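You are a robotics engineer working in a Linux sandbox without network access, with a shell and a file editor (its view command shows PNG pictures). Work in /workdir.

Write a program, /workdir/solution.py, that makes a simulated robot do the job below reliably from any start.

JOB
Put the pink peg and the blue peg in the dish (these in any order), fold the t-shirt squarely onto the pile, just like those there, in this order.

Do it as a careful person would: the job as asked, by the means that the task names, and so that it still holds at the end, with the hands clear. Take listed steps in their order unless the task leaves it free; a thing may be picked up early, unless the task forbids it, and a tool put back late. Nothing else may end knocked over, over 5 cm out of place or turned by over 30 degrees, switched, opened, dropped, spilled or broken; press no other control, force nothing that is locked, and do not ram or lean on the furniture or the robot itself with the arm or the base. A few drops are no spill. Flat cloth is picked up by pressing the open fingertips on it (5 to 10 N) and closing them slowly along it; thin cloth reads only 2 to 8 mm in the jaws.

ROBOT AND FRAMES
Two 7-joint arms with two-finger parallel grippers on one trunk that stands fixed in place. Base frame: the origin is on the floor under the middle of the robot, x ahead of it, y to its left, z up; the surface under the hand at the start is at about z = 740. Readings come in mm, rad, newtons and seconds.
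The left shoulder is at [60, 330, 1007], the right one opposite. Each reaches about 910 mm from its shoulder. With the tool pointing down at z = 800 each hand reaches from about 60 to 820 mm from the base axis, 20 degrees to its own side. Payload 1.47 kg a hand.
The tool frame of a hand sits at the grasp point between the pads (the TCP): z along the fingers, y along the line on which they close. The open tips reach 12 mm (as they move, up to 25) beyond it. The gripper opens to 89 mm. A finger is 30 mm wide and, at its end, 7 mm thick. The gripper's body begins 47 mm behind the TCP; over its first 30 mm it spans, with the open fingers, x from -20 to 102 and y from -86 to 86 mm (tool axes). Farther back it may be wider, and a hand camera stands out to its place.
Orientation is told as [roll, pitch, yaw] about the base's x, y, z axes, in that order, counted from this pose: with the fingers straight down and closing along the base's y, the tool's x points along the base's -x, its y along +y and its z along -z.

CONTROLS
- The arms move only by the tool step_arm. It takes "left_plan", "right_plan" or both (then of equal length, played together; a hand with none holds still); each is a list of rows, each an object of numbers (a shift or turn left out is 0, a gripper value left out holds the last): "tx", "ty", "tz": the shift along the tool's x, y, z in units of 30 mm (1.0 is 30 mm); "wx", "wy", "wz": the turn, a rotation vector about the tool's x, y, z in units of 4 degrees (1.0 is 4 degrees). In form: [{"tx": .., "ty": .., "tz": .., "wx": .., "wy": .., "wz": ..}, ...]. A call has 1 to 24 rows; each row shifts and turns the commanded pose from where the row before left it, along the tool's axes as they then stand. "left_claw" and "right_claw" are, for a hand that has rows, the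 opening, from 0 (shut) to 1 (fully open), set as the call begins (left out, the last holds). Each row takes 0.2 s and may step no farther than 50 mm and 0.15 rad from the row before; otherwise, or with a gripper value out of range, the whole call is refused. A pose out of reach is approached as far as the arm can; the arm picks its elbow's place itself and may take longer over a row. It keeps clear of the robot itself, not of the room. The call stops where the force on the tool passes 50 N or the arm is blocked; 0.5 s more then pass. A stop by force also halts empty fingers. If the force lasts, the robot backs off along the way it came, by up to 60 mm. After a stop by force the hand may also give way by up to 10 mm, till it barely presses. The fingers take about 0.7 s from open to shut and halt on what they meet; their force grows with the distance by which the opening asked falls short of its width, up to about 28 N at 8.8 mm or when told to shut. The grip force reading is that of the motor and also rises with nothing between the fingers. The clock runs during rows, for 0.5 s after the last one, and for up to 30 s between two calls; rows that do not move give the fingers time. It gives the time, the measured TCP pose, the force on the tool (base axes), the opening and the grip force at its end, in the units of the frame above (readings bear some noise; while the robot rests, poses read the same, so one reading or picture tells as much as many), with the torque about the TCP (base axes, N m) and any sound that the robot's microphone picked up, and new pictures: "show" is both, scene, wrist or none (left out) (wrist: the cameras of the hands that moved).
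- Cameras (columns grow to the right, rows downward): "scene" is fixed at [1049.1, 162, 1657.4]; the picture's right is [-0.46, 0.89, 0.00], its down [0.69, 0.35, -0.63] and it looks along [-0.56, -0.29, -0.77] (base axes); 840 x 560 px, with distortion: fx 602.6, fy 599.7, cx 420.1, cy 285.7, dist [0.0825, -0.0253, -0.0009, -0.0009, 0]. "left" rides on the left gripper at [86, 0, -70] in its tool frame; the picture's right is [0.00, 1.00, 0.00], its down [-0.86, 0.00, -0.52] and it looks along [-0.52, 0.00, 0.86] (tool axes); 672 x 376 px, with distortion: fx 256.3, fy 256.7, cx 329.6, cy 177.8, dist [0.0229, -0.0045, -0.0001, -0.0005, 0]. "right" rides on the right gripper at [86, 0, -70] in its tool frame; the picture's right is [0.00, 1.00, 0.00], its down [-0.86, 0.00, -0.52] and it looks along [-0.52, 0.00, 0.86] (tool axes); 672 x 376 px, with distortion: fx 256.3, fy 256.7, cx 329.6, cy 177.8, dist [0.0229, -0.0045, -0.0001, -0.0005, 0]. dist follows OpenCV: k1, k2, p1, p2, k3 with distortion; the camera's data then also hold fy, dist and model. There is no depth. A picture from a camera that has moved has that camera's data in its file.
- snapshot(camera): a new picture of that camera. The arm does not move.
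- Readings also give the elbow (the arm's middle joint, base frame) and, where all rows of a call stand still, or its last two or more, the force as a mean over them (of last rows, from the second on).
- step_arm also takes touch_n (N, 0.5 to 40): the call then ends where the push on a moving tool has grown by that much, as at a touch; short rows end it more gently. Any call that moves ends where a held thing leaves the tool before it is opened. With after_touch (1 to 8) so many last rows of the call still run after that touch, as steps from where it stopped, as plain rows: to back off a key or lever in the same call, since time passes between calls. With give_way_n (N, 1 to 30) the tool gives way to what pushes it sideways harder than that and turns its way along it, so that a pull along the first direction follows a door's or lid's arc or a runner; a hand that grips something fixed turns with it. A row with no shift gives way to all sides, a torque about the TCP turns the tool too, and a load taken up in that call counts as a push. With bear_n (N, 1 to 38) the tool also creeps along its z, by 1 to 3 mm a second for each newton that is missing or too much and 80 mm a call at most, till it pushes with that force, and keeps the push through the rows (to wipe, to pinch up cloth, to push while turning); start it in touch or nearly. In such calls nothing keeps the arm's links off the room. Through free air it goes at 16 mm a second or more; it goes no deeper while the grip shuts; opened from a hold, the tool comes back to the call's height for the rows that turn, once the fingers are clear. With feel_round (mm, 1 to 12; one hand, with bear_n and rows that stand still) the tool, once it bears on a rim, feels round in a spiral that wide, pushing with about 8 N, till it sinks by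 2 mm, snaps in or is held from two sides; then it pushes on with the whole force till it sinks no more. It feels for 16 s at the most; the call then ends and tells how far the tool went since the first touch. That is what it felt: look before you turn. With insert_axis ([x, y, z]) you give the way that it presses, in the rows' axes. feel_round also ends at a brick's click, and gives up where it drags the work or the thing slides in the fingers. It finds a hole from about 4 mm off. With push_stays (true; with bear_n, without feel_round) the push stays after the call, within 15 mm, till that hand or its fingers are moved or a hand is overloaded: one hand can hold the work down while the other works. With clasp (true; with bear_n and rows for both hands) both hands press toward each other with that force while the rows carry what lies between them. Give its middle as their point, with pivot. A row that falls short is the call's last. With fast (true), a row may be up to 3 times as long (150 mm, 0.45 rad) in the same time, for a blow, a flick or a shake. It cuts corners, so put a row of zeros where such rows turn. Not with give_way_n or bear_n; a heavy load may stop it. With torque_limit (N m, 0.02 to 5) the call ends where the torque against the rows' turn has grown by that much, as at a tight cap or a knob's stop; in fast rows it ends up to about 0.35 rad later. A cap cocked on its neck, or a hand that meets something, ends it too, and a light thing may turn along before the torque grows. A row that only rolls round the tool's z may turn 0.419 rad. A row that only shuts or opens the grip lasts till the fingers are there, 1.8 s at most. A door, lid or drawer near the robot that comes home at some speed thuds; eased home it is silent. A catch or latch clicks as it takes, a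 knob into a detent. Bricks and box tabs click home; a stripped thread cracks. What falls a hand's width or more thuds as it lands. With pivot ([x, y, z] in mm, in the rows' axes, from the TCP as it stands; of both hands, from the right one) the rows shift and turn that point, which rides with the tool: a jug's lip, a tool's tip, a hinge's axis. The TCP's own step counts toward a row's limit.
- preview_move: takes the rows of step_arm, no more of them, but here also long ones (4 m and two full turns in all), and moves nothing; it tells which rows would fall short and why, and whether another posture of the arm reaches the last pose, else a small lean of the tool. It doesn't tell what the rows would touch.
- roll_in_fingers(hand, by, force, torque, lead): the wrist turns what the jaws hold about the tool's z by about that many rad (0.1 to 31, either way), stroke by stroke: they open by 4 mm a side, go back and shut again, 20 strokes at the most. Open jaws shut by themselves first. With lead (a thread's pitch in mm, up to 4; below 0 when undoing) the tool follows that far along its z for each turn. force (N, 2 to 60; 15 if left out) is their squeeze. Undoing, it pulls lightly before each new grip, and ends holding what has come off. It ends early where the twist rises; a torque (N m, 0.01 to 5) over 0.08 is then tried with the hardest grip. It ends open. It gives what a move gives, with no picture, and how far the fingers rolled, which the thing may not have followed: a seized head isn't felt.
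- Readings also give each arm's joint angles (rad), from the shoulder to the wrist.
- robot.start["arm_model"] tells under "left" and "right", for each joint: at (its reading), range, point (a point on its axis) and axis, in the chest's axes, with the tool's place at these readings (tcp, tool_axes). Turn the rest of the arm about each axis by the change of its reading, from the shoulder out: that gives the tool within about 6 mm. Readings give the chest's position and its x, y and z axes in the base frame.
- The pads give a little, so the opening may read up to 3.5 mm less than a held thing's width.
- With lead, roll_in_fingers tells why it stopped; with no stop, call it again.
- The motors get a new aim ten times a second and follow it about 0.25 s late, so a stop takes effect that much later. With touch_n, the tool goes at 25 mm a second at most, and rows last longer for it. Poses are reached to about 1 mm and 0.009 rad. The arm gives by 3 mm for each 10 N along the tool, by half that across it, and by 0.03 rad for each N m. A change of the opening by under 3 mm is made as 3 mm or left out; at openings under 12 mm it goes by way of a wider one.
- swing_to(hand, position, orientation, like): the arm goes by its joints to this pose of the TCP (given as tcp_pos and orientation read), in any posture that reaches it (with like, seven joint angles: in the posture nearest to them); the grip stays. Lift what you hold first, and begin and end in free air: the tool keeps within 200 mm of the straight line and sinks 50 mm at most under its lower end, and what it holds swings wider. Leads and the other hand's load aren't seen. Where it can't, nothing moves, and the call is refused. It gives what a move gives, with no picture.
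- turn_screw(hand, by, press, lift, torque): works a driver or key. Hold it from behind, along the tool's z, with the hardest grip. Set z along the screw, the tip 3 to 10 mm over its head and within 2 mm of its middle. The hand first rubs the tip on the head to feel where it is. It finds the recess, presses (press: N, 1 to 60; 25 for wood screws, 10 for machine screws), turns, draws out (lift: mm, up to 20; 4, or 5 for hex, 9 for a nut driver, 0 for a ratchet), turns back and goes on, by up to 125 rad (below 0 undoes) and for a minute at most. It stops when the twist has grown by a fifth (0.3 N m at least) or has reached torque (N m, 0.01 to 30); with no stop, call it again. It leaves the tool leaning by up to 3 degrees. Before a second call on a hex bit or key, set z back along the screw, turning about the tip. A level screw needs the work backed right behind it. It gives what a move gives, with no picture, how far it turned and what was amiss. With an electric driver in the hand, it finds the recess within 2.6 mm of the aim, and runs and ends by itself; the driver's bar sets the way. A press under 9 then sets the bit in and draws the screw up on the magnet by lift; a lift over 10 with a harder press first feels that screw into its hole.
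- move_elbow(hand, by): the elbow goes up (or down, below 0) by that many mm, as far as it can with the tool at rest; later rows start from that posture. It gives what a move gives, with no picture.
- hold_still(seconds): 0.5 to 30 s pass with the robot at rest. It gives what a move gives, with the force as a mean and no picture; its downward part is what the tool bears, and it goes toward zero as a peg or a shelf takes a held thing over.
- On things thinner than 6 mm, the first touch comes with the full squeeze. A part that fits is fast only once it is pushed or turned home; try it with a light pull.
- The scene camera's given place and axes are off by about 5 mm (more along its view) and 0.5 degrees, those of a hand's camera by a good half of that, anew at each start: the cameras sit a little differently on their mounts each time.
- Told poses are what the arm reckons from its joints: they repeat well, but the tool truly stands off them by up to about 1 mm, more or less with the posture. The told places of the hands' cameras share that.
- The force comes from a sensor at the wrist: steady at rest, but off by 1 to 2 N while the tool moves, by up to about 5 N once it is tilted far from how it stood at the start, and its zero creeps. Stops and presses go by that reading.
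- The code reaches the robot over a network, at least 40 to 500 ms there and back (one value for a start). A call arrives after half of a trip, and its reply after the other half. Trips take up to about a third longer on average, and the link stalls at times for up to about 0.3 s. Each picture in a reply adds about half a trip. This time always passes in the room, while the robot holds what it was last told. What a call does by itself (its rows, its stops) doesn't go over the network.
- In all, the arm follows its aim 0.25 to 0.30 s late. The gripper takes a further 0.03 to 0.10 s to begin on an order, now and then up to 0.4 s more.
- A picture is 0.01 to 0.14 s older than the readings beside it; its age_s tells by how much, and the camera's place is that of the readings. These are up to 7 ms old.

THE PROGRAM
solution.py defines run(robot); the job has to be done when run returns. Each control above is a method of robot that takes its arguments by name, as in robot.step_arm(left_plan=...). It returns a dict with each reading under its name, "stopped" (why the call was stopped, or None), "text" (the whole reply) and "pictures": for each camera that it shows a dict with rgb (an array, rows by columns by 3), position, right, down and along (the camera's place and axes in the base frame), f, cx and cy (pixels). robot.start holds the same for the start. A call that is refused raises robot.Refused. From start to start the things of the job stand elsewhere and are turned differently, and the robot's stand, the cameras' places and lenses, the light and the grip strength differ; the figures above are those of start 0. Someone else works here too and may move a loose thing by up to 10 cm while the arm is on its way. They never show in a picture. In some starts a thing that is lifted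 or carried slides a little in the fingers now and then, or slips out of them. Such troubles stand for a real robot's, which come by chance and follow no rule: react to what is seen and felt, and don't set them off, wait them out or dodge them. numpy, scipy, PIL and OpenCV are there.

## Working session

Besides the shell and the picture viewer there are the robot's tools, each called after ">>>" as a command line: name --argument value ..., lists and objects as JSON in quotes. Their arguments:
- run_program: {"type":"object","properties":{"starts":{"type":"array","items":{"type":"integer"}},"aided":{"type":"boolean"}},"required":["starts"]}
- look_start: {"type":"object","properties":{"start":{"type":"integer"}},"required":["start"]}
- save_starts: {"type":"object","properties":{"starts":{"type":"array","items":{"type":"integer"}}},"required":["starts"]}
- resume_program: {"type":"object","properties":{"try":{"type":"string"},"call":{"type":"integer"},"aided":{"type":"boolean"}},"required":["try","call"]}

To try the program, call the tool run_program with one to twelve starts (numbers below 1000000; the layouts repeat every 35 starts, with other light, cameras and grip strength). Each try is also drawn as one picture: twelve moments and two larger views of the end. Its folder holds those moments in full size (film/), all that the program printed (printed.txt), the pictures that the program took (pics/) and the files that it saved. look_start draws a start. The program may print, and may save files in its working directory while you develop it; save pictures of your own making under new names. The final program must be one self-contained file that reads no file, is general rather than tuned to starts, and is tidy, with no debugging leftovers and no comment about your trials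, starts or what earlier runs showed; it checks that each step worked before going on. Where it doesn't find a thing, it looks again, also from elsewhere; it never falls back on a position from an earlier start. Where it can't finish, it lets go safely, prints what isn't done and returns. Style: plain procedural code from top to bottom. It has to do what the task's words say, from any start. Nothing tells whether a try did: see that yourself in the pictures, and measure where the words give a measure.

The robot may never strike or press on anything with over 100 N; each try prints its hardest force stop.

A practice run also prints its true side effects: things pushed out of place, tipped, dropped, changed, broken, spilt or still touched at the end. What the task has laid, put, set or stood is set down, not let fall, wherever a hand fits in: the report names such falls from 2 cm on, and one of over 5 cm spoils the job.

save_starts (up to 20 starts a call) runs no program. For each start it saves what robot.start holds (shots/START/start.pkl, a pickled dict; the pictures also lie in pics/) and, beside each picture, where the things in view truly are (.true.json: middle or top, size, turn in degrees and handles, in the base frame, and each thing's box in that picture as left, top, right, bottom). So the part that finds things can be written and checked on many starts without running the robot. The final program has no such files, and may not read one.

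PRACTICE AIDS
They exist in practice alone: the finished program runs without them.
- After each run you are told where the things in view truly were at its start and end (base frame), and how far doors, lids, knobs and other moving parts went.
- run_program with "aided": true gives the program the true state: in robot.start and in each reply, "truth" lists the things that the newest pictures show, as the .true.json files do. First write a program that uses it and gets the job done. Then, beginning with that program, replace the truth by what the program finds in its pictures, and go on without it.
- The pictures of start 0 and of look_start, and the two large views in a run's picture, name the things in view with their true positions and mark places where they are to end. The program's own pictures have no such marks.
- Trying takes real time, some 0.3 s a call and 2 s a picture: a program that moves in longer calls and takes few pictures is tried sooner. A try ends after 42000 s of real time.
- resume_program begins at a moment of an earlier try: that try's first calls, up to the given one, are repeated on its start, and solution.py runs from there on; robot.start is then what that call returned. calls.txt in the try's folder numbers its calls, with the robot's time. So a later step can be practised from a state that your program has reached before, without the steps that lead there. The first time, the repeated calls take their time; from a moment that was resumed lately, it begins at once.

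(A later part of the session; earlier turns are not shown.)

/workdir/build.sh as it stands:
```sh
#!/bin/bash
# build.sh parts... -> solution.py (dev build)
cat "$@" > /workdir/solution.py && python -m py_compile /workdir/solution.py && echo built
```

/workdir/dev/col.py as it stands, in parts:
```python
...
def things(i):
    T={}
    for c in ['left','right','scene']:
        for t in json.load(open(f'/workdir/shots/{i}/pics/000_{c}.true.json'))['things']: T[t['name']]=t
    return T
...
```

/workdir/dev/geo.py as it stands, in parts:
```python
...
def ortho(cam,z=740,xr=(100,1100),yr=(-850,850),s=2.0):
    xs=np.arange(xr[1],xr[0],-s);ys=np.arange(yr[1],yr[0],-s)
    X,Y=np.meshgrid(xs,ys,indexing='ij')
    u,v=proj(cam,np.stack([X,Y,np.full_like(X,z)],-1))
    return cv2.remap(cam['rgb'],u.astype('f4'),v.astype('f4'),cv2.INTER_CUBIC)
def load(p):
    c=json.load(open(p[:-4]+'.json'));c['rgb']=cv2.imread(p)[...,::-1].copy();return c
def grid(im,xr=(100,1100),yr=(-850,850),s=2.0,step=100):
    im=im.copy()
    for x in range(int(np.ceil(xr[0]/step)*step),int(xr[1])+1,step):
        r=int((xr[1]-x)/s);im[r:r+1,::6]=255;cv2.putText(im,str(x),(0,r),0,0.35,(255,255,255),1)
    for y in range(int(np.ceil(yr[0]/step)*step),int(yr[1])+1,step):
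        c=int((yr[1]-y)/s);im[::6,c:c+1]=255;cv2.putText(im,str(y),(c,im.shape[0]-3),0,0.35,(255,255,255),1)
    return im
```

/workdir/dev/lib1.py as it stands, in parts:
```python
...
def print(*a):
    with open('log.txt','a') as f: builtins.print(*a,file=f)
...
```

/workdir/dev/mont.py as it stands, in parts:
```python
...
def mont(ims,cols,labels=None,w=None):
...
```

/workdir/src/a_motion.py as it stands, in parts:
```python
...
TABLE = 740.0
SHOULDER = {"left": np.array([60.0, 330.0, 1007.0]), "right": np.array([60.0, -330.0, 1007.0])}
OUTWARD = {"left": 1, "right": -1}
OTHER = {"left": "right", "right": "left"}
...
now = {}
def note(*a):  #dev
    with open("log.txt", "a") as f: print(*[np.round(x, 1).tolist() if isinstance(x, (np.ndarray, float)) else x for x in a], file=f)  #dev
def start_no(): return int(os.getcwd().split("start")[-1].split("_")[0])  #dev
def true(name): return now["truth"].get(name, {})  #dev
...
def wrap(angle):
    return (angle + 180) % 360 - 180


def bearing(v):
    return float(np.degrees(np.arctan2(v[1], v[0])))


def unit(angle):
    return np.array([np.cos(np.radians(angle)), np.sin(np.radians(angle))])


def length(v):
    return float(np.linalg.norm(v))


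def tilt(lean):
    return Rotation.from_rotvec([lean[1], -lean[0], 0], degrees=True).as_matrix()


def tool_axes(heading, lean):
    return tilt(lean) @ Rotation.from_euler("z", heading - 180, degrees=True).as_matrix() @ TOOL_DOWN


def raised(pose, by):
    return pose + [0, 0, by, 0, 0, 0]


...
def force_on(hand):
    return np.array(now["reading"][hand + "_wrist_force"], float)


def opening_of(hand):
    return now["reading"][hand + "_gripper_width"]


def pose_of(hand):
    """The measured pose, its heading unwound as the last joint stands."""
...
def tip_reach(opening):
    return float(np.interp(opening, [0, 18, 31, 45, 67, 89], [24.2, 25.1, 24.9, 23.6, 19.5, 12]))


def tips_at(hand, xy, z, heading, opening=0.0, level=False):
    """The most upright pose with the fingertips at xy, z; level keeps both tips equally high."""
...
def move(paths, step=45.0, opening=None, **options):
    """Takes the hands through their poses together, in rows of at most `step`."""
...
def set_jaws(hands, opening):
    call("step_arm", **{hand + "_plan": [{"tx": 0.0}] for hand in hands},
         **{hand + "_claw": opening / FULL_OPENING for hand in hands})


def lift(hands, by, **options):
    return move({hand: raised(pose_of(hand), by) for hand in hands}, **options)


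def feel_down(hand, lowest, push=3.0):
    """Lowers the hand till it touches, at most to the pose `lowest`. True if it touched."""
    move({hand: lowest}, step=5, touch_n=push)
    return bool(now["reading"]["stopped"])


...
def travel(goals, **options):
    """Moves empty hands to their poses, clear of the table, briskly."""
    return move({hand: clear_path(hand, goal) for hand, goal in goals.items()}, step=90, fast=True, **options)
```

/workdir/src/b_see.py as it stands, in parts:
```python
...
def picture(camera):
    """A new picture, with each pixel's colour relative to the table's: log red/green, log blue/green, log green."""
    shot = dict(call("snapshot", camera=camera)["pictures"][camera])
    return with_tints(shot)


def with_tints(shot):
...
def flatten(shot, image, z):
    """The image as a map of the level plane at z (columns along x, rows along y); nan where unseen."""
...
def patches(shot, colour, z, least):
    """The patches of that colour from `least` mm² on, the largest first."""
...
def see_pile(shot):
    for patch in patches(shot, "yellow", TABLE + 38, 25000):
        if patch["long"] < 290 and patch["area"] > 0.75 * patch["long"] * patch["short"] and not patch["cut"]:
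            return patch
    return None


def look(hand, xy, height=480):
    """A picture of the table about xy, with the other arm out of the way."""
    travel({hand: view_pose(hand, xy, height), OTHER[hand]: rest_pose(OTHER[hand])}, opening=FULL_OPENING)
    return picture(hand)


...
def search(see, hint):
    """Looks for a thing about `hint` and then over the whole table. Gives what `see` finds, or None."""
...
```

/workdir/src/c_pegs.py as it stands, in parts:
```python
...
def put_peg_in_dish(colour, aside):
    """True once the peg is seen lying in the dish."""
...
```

```bash
cd /workdir; grep -h "PILE \|SHORT" runs/007_*/log.txt | cut -c1-200; grep -h "DISH" runs/007_*/log.txt | awk 'NR%3==0'; sed -n 1,32p runs/007_start14/log.txt | cut -c1-150; grep -n "PEG\|DISH\|stopped" runs/007_start31/log.txt | cut -c1-150
python -c "
import sys;sys.path.insert(0,'dev')
from geo import *;from mont import *
import glob,re
ims=[]
for s in [0,1,3,8,14,17,19,24,26,29,31,32]:
    f=sorted(glob.glob(f'runs/007_start{s}/pics/*_right.png'))[-1]
    L=[l for l in open(f'runs/007_start{s}/log.txt') if 'HEAP' in l][0]
    d=eval(L[L.index('{'):]);c=d['centre']
    xr,yr=(c[0]-150,c[0]+150),(c[1]-150,c[1]+150)
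    im=grid(ortho(load(f),748,xr,yr,1.),xr,yr,1.)[...,::-1].copy()
    for k,p in enumerate(d['own_corners']+[d['neck']]):
        c=(int((yr[1]-p[1])),int((xr[1]-p[0])));cv2.circle(im,c,3,(0,255,255),-1);cv2.putText(im,'01ABN'[k],c,0,0.5,(0,255,255),1)
    ims.append(im)
cv2.imwrite('viz/a.jpg',mont(ims,6))
"
```

```text
PILE [352.0, -369.1] 8.5 219.0 181.6 [353.0, -369.0, 771.0] -82.0
PILE [383.0, -434.4] 3.6 214.8 178.3 [385.0, -436.0, 771.0] -87.0
PILE [348.5, -587.7] 168.7 219.3 182.4 [352.0, -591.0, 771.0] -103.0
PILE [335.2, -479.3] 176.3 214.5 178.8 [336.0, -476.0, 771.0] -94.0
PILE [408.2, -578.6] 18.4 219.6 181.6 [411.0, -578.0, 771.0] -71.0
PILE [355.5, -350.6] 11.0 217.5 179.6 [364.0, -353.0, 771.0] -80.0
PILE [329.8, -107.1] 9.3 222.1 183.5 [331.0, -109.0, 771.0] -82.0
PILE [434.3, 4.2] 31.0 220.1 181.7 [431.0, 8.0, 771.0] -60.0
PILE [380.1, -491.2] 175.1 214.6 178.5 [384.0, -492.0, 771.0] -95.0
PILE [376.1, 58.9] 157.1 219.0 181.9 [378.0, 53.0, 771.0] -114.0
PILE [432.0, -400.0] 0.0 214.0 174.0 [435.0, -405.0, 771.0] -92.0
PILE [392.7, 9.1] 17.1 219.0 179.6 [388.0, 10.0, 771.0] -74.0
DISH [584.6, 271.7] 104.4 149.8 90.6 [581.0, 273.0, 760.0] -75.0
DISH [486.6, 81.2] 81.9 153.3 92.8 [487.0, 82.0, 760.0] -98.0
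DISH [557.5, 101.5] 101.3 152.6 92.6 [557.0, 101.0, 760.0] -79.0
DISH [450.8, 288.5] 94.8 154.6 93.4 [453.0, 293.0, 760.0] 95.0
DISH [608.5, 594.8] 87.5 149.9 90.7 [608.0, 588.0, 760.0] -93.0
DISH [533.8, 171.6] 119.1 147.9 89.8 [533.0, 175.0, 760.0] -61.0
DISH [560.7, 186.0] 100.8 152.7 92.6 [561.0, 186.0, 760.0] -79.0
DISH [520.4, 795.5] 92.4 148.0 90.0 [523.0, 790.0, 760.0] -88.0
#1 step t=3.2 real=4 l [363, 393, 1220, 4, 28, 2] F[-0.5, -0.6, 1.0] w88.9 r [370, -400, 1180, -15, 19, -5] F[0.4, 0.0, 0.0] w88.9  
#2 snap t=3.2 real=1  PIC
#3 snap t=3.2 real=1  PIC
#4 step t=6.0 real=2 l [363, 392, 1220, 4, 28, 2] F[-0.7, -0.8, 1.0] w42.5  
#5 step t=11.1 real=7 l [274, 176, 884, -115, 0, 0] F[0.3, 0.2, 0.2] w42.5  
#6 snap t=11.1 real=2  PIC
PEG pink [273.7, 164.8] 66.0 104.8 19.9 [273.0, 164.0, 754.0] -114.0
#7 step t=13.2 real=3 l [274, 164, 794, -114, 0, 0] F[0.5, 0.0, 0.3] w42.5  
#8 step t=15.5 real=4 l [274, 165, 770, -114, 0, 0] F[0.5, 0.2, 0.8] w42.5 stopped in row 7 (left hand): the force on the tool changed by as much as w
#9 step t=16.6 real=2 l [273, 165, 772, -114, 0, 0] F[0.3, 0.3, 0.1] w42.5  
#10 step t=18.1 real=3 l [274, 165, 772, -114, 0, 0] F[0.2, 0.0, 0.0] w15.8  
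#11 step t=19.6 real=3 l [273, 165, 884, -114, 0, 0] F[0.3, -0.1, -0.5] w15.8  
#12 step t=22.0 real=5 l [484, 90, 936, -98, 0, 0] F[0.3, 0.0, 0.0] w15.8  
#13 snap t=22.0 real=2  PIC
DISH [486.2, 81.5] 81.9 153.3 93.1 [487.0, 82.0, 760.0] -98.0
#14 step t=24.3 real=4 l [473, 83, 815, -98, 0, 0] F[0.3, 0.1, 0.2] w15.8  
#15 step t=27.4 real=6 l [472, 84, 770, -98, 0, 0] F[0.2, 0.5, 0.5] w15.8 stopped in row 11 (left hand): the force on the tool changed by as much as w
#16 step t=28.7 real=3 l [473, 84, 770, -98, 0, 0] F[0.3, 0.4, 0.0] w24.8  
#17 step t=30.3 real=3 l [472, 84, 880, -98, 0, 0] F[0.1, 0.5, 0.3] w24.8  
#18 step t=33.4 real=4 l [367, 110, 1220, -10, 28, -5] F[-0.7, -0.7, 0.8] w88.9 r [370, -400, 1180, -15, 19, -5] F[0.3, -0.1, 0.2] w88.9  
#19 snap t=33.4 real=2  PIC
#20 snap t=33.4 real=2  PIC
#21 step t=36.2 real=2 l [367, 106, 1220, -10, 27, -5] F[-0.7, -0.4, 1.0] w88.9 r [370, -400, 1180, -15, 19, -5] F[0.5, -0.2, 0.3] w88.9  
#22 snap t=36.2 real=1  PIC
#23 snap t=36.2 real=1  PIC
#24 step t=38.9 real=3 l [367, 106, 1220, -10, 27, -5] F[-0.4, -0.4, 0.9] w42.1  
#25 step t=43.6 real=7 l [334, 138, 883, -114, 0, 0] F[0.1, 0.2, 0.2] w42.1  
#26 snap t=43.6 real=1  PIC
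PEG blue [337.8, 137.0] 66.0 104.3 18.7 [337.0, 135.0, 754.0] -114.0
#27 step t=45.7 real=3 l [339, 137, 795, -114, 0, 0] F[0.1, 0.0, 0.6] w42.1  
#28 step t=47.3 real=3 l [338, 138, 785, -114, 0, 0] F[-0.2, 0.1, 1.2] w42.1 stopped in row 4 (left hand): the force on the tool changed by as much as
#29 step t=48.8 real=2 l [338, 137, 896, -114, 0, 0] F[0.3, 0.1, 0.2] w42.1  
7:PEG pink [291.1, 734.4] 95.2 106.1 19.2 [295.0, 736.0, 754.0] -85.0
9:#8 step t=15.4 real=4 l [291, 735, 770, 96, 0, 0] F[-0.2, -0.3, 1.2] w41.5 stopped in row 7 (left hand): the force on the tool changed by as much as
15:DISH [516.0, 772.0] 90.0 150.0 90.0 [521.0, 771.0, 760.0] -91.0
17:#15 step t=27.1 real=6 l [504, 772, 771, 90, 0, 0] F[-0.1, 0.0, -0.1] w16.1 stopped in row 12 (left hand): the force on the tool changed by as much
29:PEG blue [360.4, 741.3] 95.2 104.1 18.7 [365.0, 743.0, 754.0] -85.0
31:#28 step t=46.8 real=3 l [361, 742, 786, 95, 0, 0] F[-0.1, 0.3, -0.1] w41.9 stopped in row 4 (left hand): the force on the tool changed by as much 
39:PEG blue [333.8, 753.9] 94.8 103.1 18.8 [337.0, 755.0, 754.0] -85.0
41:#37 step t=62.2 real=3 l [334, 754, 770, 95, 0, 0] F[0.1, 0.0, -0.2] w42.5 stopped in row 7 (left hand): the force on the tool changed by as much a
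47:DISH [512.0, 772.0] 90.0 150.0 90.0 [517.0, 771.0, 760.0] -91.0
49:#44 step t=73.3 real=7 l [526, 772, 777, 90, 0, 0] F[-0.1, -0.5, 0.1] w16.1 stopped in row 10 (left hand): the force on the tool changed by as much
```

View /workdir/viz/a.jpg

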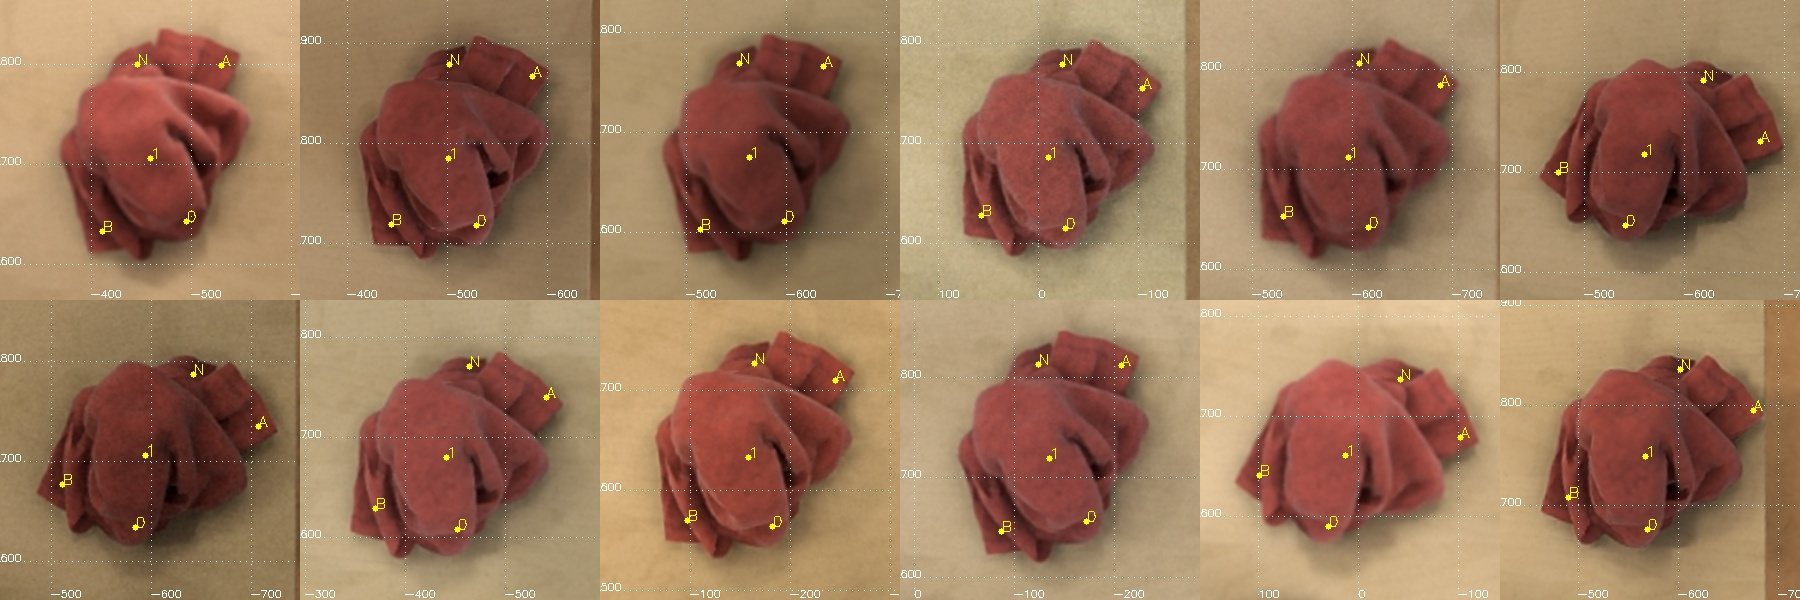

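```bash
cd /workdir
cat > src/d_cloth.py <<'EOF'
# ---------------------------------------------------------------- handling cloth

def tips_of(hand):
    pose = pose_of(hand)
    return pose[:3] + tool_axes(pose[3], pose[4:])[:, 2] * tip_reach(opening_of(hand))


def holds_cloth(hands):
    return all(opening_of(hand) > 0.8 for hand in hands)


def pinch(grips, opening=44.0, push=3.0, press=2.0, floor=TABLE, above=22.0):
    """Pinches the cloth; grips gives each hand's place and heading. True if every hand holds some."""
    lowest = {hand: tips_at(hand, xy, floor, heading, opening, level=True) for hand, (xy, heading) in grips.items()}
    travel({hand: raised(pose, 90) for hand, pose in lowest.items()}, opening=opening)
    move({hand: raised(pose, above) for hand, pose in lowest.items()}, step=25)
    for hand, pose in lowest.items():
        feel_down(hand, raised(pose, -6), push)
    lift(grips, -press)
    set_jaws(grips, 0)
    return holds_cloth(grips)


def carry(routes, headings=None, **options):
    """Takes the fingertips through the points (x, y, z) of each hand's route."""
    headings = headings or {hand: pose_of(hand)[3] for hand in routes}
    return move({hand: [tips_at(hand, point[:2], point[2], headings[hand]) for point in route]
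                 for hand, route in routes.items()}, **options)


def let_go(hands, onward=(0, 0), opening=34.0):
    """Opens, strokes the pinched edge flat along `onward` and rises."""
    set_jaws(hands, opening)
    stroke = np.array([*onward, 3, 0, 0, 0])
    move({hand: [pose_of(hand) + stroke, raised(pose_of(hand) + 1.3 * stroke, 70)] for hand in hands}, step=30)


def turn_over(goals, rise=0.8, rest=8.0):
    """Carries each pinched edge over in a gable to its goal and lays it there."""
    routes = {}
    for hand, goal in goals.items():
        begin = tips_of(hand)[:2]
        peak = rise * length(goal - begin) / 2
        routes[hand] = [[*(begin + share * (goal - begin)), TABLE + rest + height * peak]
                        for share, height in ((0.1, 0.4), (0.4, 0.95), (0.6, 0.95), (0.9, 0.35), (1, 0))]
    carry(routes, step=35)
    return holds_cloth(goals)


def pair(middle, half, z, across=90.0):
    """Two points, the left hand's and the right hand's, to either side of `middle`."""
    return {hand: [*(np.asarray(middle) + side * half * unit(across)), z] for hand, side in OUTWARD.items()}


def pair_route(pairs):
    return {hand: [points[hand] for points in pairs] for hand in OUTWARD}


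def far_corners(outline):
    """The two points of the outline that lie farthest apart, the left one first."""
    hull = cv2.convexHull(outline.astype(np.float32))[:, 0]
    gaps = np.linalg.norm(hull[:, None] - hull, axis=2)
    ends = hull[list(np.unravel_index(gaps.argmax(), gaps.shape))].astype(float)
    return ends[np.argsort(-ends @ unit(110))]


def corner_grip(outline, corner, inset=17.0):
    """The place just inside a corner of the outline, and the direction in which the corner points."""
    near = outline[np.linalg.norm(outline - corner, axis=1) < 35]
    pointing = bearing(corner - near.mean(axis=0))
    return corner - inset * unit(pointing), pointing


def see_shirt(shot):
    for patch in patches(shot, "red", TABLE + 5, 15000):
        if not patch["cut"]:
            return patch
    return None


def stretch_and_lay(centre_y, end_x):
    """Lifts the cloth by both hands, draws it taut and lays it down toward the robot."""
    tips = {hand: tips_of(hand) for hand in OUTWARD}
    middle = (tips["left"] + tips["right"])[:2] / 2
    half = min(length(tips["left"] - tips["right"]) / 2, 185)
    headings = {"left": 90, "right": -90}
    hang = np.array([630, centre_y])
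    carry(pair_route([pair(middle, half, TABLE + 170, bearing(tips["left"] - tips["right"])),
                      pair((middle + hang) / 2, half, TABLE + 400), pair(hang, 185, TABLE + 410)]), headings)
    half = 185
    tension = lambda: (force_on("right")[1] - force_on("left")[1]) / 2
    slack = tension()
    while holds_cloth(OUTWARD) and half < 270 and tension() < slack + 1.0:
        stride = 15 if tension() < slack + 0.35 and half < 210 else 7
        move({hand: pose_of(hand) + [0, side * stride, 0, 0, 0, 0] for hand, side in OUTWARD.items()})
        half += stride
    note("HALF", half)  #dev
    half -= 6
    carry(pair_route([pair([end_x + dx, centre_y], half, TABLE + dz)
                      for dx, dz in ((390, 370), (340, 290), (100, 65), (0, 12))]), headings)
    let_go(OUTWARD, opening=50)


EOF
cat > src/z_exp8.py <<'EOF'
LAY=[5,12,21,7,15,13,20,30,4,18,32,0]
def frame():
    t=true('red t-shirt'); oc=np.array(t['own_corners'])[:,:2]; N=np.array(t['neck'][:2])
    note('TRUE',np.array(t['own_corners']).astype(int),t['neck'],t['lies_open'],t['top_z'])
    H=sorted(oc[:2],key=lambda p:-p[1]); Sl=sorted(oc[2:],key=lambda p:-p[1])
    v=unit(bearing(H[0]-H[1])); u=np.array([-v[1],v[0]])
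    return (H[0]+H[1])/2,u,v,N,H,Sl
def peek(tag,xy):
    shot=look('right' if xy[1]<60 else 'left',xy,470); cv2.imwrite('x_'+tag+'.png',cv2.flip(cv2.transpose(flatten(shot,shot['rgb'].astype('f4'),745)[int((xy[1]+1000-330)/2):int((xy[1]+1000+330)/2),:320]),-1)[...,::-1]); note('PEEK',tag); return shot
def run(robot):
    now.update(robot=robot, reading=robot.start, dish=np.array([480.0, 400.0]))
    now.update(n=0, truth={t["name"]: t for t in robot.start.get("truth") or []})  #dev
    k=LAY.index(start_no()%35)
    put_peg_in_dish("pink", 13.5), put_peg_in_dish("blue", -13.5)
    dish=search(see_dish,now['dish']); pile=search(see_pile,(480,-400))
    pl=pile['outline'][:,1].max()+12; dr=dish['outline'][:,1].min()
    yc=min(pl+260,dr-180); note('YC',yc,pl,dr)
    shirt=search(see_shirt,(700,pile['middle'][1]-80))
    B,A=far_corners(shirt['outline']); xy,pointing=corner_grip(shirt['outline'],B); note('B',B,A,pointing)
    pinch({'right':(xy,pointing)})
    G=np.array([580,min(-30,dr-110)]); zd=[860,900][k%2]
    carry({'right':[[*(xy+[0,30]),zd-30],[max(xy[0],620),(xy[1]+G[1])/2,zd-20],[*(G+[10,-40]),790],[*G,750]]})
    let_go(['right'],opening=50)
    shirt=see_shirt(peek('1drag',(620,G[1]-160))); frame()
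    o=shirt['outline']; B=o[np.argmax(o@unit(100))]; A=o[np.argmax(o@unit(-50))]; note('BA',B,A)
    U='aaabbbccddee'[k]
    if U=='e':
        N=np.array(true('red t-shirt')['neck'][:2]); d=unit(bearing(B-A)-15); inn=np.array([-d[1],d[0]])
        pinch({'left':(N+75*d+8*inn,bearing(d)),'right':(N-65*d+8*inn,bearing(-d))})
        hd={'left':90,'right':-90}
        carry(pair_route([pair(N,70,950),pair([630,yc],70,1210),pair([700,yc],72,1210),pair([660,yc],72,1120),pair([340,yc],72,810),pair([250,yc],72,752)]),hd)
        let_go(OUTWARD,(-15,0))
    else:
        pinch({'left':corner_grip(o,B),'right':corner_grip(o,A)})
        stretch_and_lay(yc,385)
        peek('2F',(480,yc)); Hc,u,v,N,H,Sl=frame()
        hd={'left':bearing(v),'right':bearing(-v)}
        if U=='d':
            pinch({h:(Hc+s*140*v+10*u,hd[h]) for h,s in OUTWARD.items()})
            carry(pair_route([pair([520,yc],140,900),pair([330,yc],142,1190),pair([300,yc],142,1190),pair([330,yc],142,1110),pair([580,yc],142,830),pair([660,yc],142,752)]),{'left':90,'right':-90})
            let_go(OUTWARD,(20,0))
        else:
            inset,op,push,press={'a':(16,30,2,0.7),'b':(30,24,2,0.7),'c':(32,30,3,2)}[U]
            pinch({h:(N+s*100*v+inset*u,hd[h]) for h,s in OUTWARD.items()},op,push,press)
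            goal=Hc+u*(410-inset+25)
            turn_over({h:goal+s*100*v for h,s in OUTWARD.items()},rise=0.7)
            let_go(OUTWARD,25*u)
    peek('3flat',(450,yc)); Hc,u,v,N,H,Sl=frame()
    if length(N-Hc)<340: print('not flat'); return
    mode=k%3
    for h,s in (('right',-1),('left',1)):
        i=0 if s>0 else 1
        if s>0: Sl=frame()[5]
        mirror=lambda p:p-2*((p-Hc)@v-s*93)*v
        hem=Hc+s*150*v+18*u; sl=Sl[i]
        hdg=bearing(-u)
        if mode==0:
            pinch({h:(sl,hdg),OTHER[h]:(hem,hdg)})
            turn_over({h:mirror(sl),OTHER[h]:mirror(hem)})
            let_go(OUTWARD,-s*20*v)
        else:
            for p in ([hem,sl] if mode==1 else [sl,hem]):
                pinch({h:(p,hdg)}); turn_over({h:mirror(p)}); let_go([h],-s*20*v)
                if s<0 and p is (hem if mode==1 else sl): peek('4a',(450,yc))
        peek('4'+h,(450,yc))
    Hc2,_,_,N,H,Sl=frame()
    shirt=see_shirt(picture('right' if yc<60 else 'left')); o=shirt['outline']
    u=unit(shirt['axis']); u=-u if u[0]>0 else u; v=np.array([u[1],-u[0]]); c=shirt['middle']; L=shirt['long']; note('STRIP',c,L,shirt['short'],shirt['axis'])
    hd={'left':bearing(v),'right':bearing(-v)}
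    hem=c-u*L/2; top=c+u*L/2
    pinch({h:(hem+s*65*v+10*u,hd[h]) for h,s in OUTWARD.items()})
    turn_over({h:top-u*(2*226-L+12)+s*65*v for h,s in OUTWARD.items()},rest=12)
    let_go(OUTWARD,25*u)
    shirt=see_shirt(peek('5packet',(400,yc))); frame(); o=shirt['outline']
    note('PACKET',shirt['middle'],shirt['long'],shirt['short'],shirt['axis'])
    c=shirt['middle']; edge=c+u*((o-c)@u).min()
    pile=see_pile(look('right',pile['middle'],380)); a=wrap(2*pile['axis'])/2; f=unit(a); near=pile['middle']-f*114.5
    prof=[(300,270),(280,205),(215,175),(70,50),(14,20)]
    if k%4==3:
        pinch({'right':(edge+12*u,hd['right'])},above=30)
        carry({'right':[[*(edge+60*u),900],[*(edge+100*u),1060],[*(near+f*300),1060]]+[[*(near+f*d),782+z] for d,z in prof]},{'right':a-90},step=35)
        let_go(['right'],-25*f,44)
    else:
        pinch({h:(edge+s*62*v+12*u,hd[h]) for h,s in OUTWARD.items()},above=30)
        carry(pair_route([pair(edge+60*u,62,900,bearing(v)),pair(edge+100*u,62,1060,bearing(v))]),step=35)
        carry(pair_route([pair(near+f*300,62,1060,a+90)]+[pair(near+f*d,62,782+z,a+90) for d,z in prof]),{'left':a+90,'right':a-90},step=35)
        let_go(OUTWARD,-25*f,44)
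    peek('6end',pile['middle']+[40,0]); frame()
EOF
./build.sh src/a_motion.py src/b_see.py src/c_pegs.py src/d_cloth.py src/z_exp8.py
cat > dev/fake.py <<'EOF'
# kinematic stand-in to catch python errors before a long run
import sys,pickle,os,numpy as np,json
sys.path.insert(0,'/workdir');sys.path.insert(0,'/workdir/dev')
from scipy.spatial.transform import Rotation as Rot
R0=np.diag([-1.,1.,-1.])
class Fake:
    class Refused(Exception): pass
    def __init__(s,i):
        s.start=pickle.load(open(f'/workdir/shots/{i}/start.pkl','rb')); s.r=dict(s.start); s.t=0
        from col import things
        s.start['truth']=list(things(i).values())
        s.R={h:Rot.from_euler('xyz',s.r[h+'_orientation']).as_matrix()@R0 for h in('left','right')}
        s.p={h:np.array(s.r[h+'_tcp_pos'],float) for h in s.R}
    def step_arm(s,**k):
        s.r=dict(s.r); s.r['stopped']=None; s.r['pictures']={}; s.r['truth']=[]
        for h in s.R:
            rows=k.get(h+'_plan')
            if not rows: continue
            assert len(rows)<=24
            for row in rows:
                t=np.array([row.get(a,0) for a in('tx','ty','tz')])*30; w=np.radians(np.array([row.get(a,0) for a in('wx','wy','wz')])*4)
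                m=3 if k.get('fast') else 1
                assert np.linalg.norm(t)<=50*m and np.linalg.norm(w)<=0.15*m,(t,w)
                s.p[h]=s.p[h]+s.R[h]@t; s.R[h]=s.R[h]@Rot.from_rotvec(w).as_matrix()
            if h+'_claw' in k: assert 0<=k[h+'_claw']<=1; s.r[h+'_gripper_width']=max(k[h+'_claw']*89,4)
            s.r[h+'_tcp_pos']=s.p[h].tolist(); s.r[h+'_orientation']=Rot.from_matrix(s.R[h]@R0).as_euler('xyz').tolist()
            import solution as S
            z=s.R[h][:,2]; lean=np.degrees(np.arccos(np.clip(-z[2],-1,1)))*S.unit(S.bearing(z)); hd=S.bearing((S.tilt(lean).T@s.R[h])[:,0])
            q=list(s.r[h+'_joint angles']); q[6]=np.radians(S.wrap(hd-S.bearing(s.p[h]-S.SHOULDER[h])))*S.OUTWARD[h]; s.r[h+'_joint angles']=q
            n=len(rows)
        s.t+=n*.2+.5; s.r['t']=s.t
        return s.r
    def snapshot(s,camera): return {'pictures':{camera:s.start['pictures']['scene']}}
    def hold_still(s,seconds): return s.r
if __name__=='__main__':
    import solution as S
    for i in map(int,sys.argv[1:]):
        d=f'/tmp/fake_start{i}'; os.makedirs(d,exist_ok=True); os.chdir(d); open('log.txt','w')
        S.now.clear()
        if hasattr(S,'frame'):
            S.put_peg_in_dish=lambda *a:True
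            f0=S.frame
            def fr():
                S.now['truth']['red t-shirt'].update(own_corners=[[660,160,742],[660,-160,742],[350,-230,742],[350,230,742]],neck=[260,0,742]); return f0()
            S.frame=fr
        S.run(Fake(i)); print(i,'ok',S.now['reading']['t'])
        if hasattr(S,'frame'): S.frame=f0
EOF
python dev/fake.py 5 12 21 7 20 4 32 0
```

```text
built
5 ok 134.1
12 ok 160.1
21 ok 154.10000000000002[ WARN:0@0.569] global loadsave.cpp:1063 imwrite_ Unsupported depth image for selected encoder is fallbacked to CV_8U.
Traceback (most recent call last):
  File "/workdir/dev/fake.py", line 46, in <module>
    S.run(Fake(i)); print(i,'ok',S.now['reading']['t'])
    ~~~~~^^^^^^^^^
  File "/workdir/solution.py", line 550, in run
    B,A=far_corners(shirt['outline']); xy,pointing=corner_grip(shirt['outline'],B); note('B',B,A,pointing)
                    ~~~~~^^^^^^^^^^^
TypeError: 'NoneType' object is not subscriptable
```

```bash
cd /workdir; python dev/fake.py 20 32 0 13 30 18 2>&1 | tail -4; python -c "
import sys;sys.path.insert(0,'dev')
from geo import *;from mont import *
import glob,solution as S
for s in [0,1,3,8,14,17,19,24,26,29,31,32]:
    f=sorted(glob.glob(f'runs/007_start{s}/pics/*_right.png'))[-1]
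    L=[l for l in open(f'runs/007_start{s}/log.txt') if 'HEAP' in l][0]
    d=eval(L[L.index('{'):])
    sh=S.see_shirt(S.with_tints(load(f)));B,A=S.far_corners(sh['outline'])
    xy,p=S.corner_grip(sh['outline'],B)
    print(s,int(sh['area']),(B-d['own_corners'][3][:2]).round(),(A-d['own_corners'][2][:2]).round(),(xy-d['own_corners'][3][:2]).round(),round(p-S.bearing(B-A)))
"
```

```text
0 ok 125.50000000000001
13 ok 154.9
30 ok 148.50000000000003
18 ok 146.80000000000004
0 29296 [-21.   9.] [ 15. -12.] [-6.  0.] 4
1 28772 [-19.  16.] [  9. -13.] [-6.  5.] 3
3 28494 [-23.   8.] [ 10. -13.] [-9. -1.] 3
8 29294 [-16.  17.] [  5. -18.] [-5.  4.] 2
14 29798 [-19.  21.] [  4. -16.] [-9.  7.] -3
17 29170 [-6. 18.] [  3. -22.] [-1.  2.] 7
19 29624 [-9. 23.] [  3. -17.] [-2.  7.] 6
24 29158 [-21.  24.] [ -4. -15.] [-12.  10.] 3
26 30456 [-18.  21.] [ 10. -17.] [-6.  9.] 1
29 29500 [-22.  13.] [ 14. -11.] [-9.  3.] -2
31 29256 [-7. 23.] [  3. -16.] [-3.  6.] 2
32 28178 [-12.  26.] [ 1. -9.] [-4. 11.] 4
```

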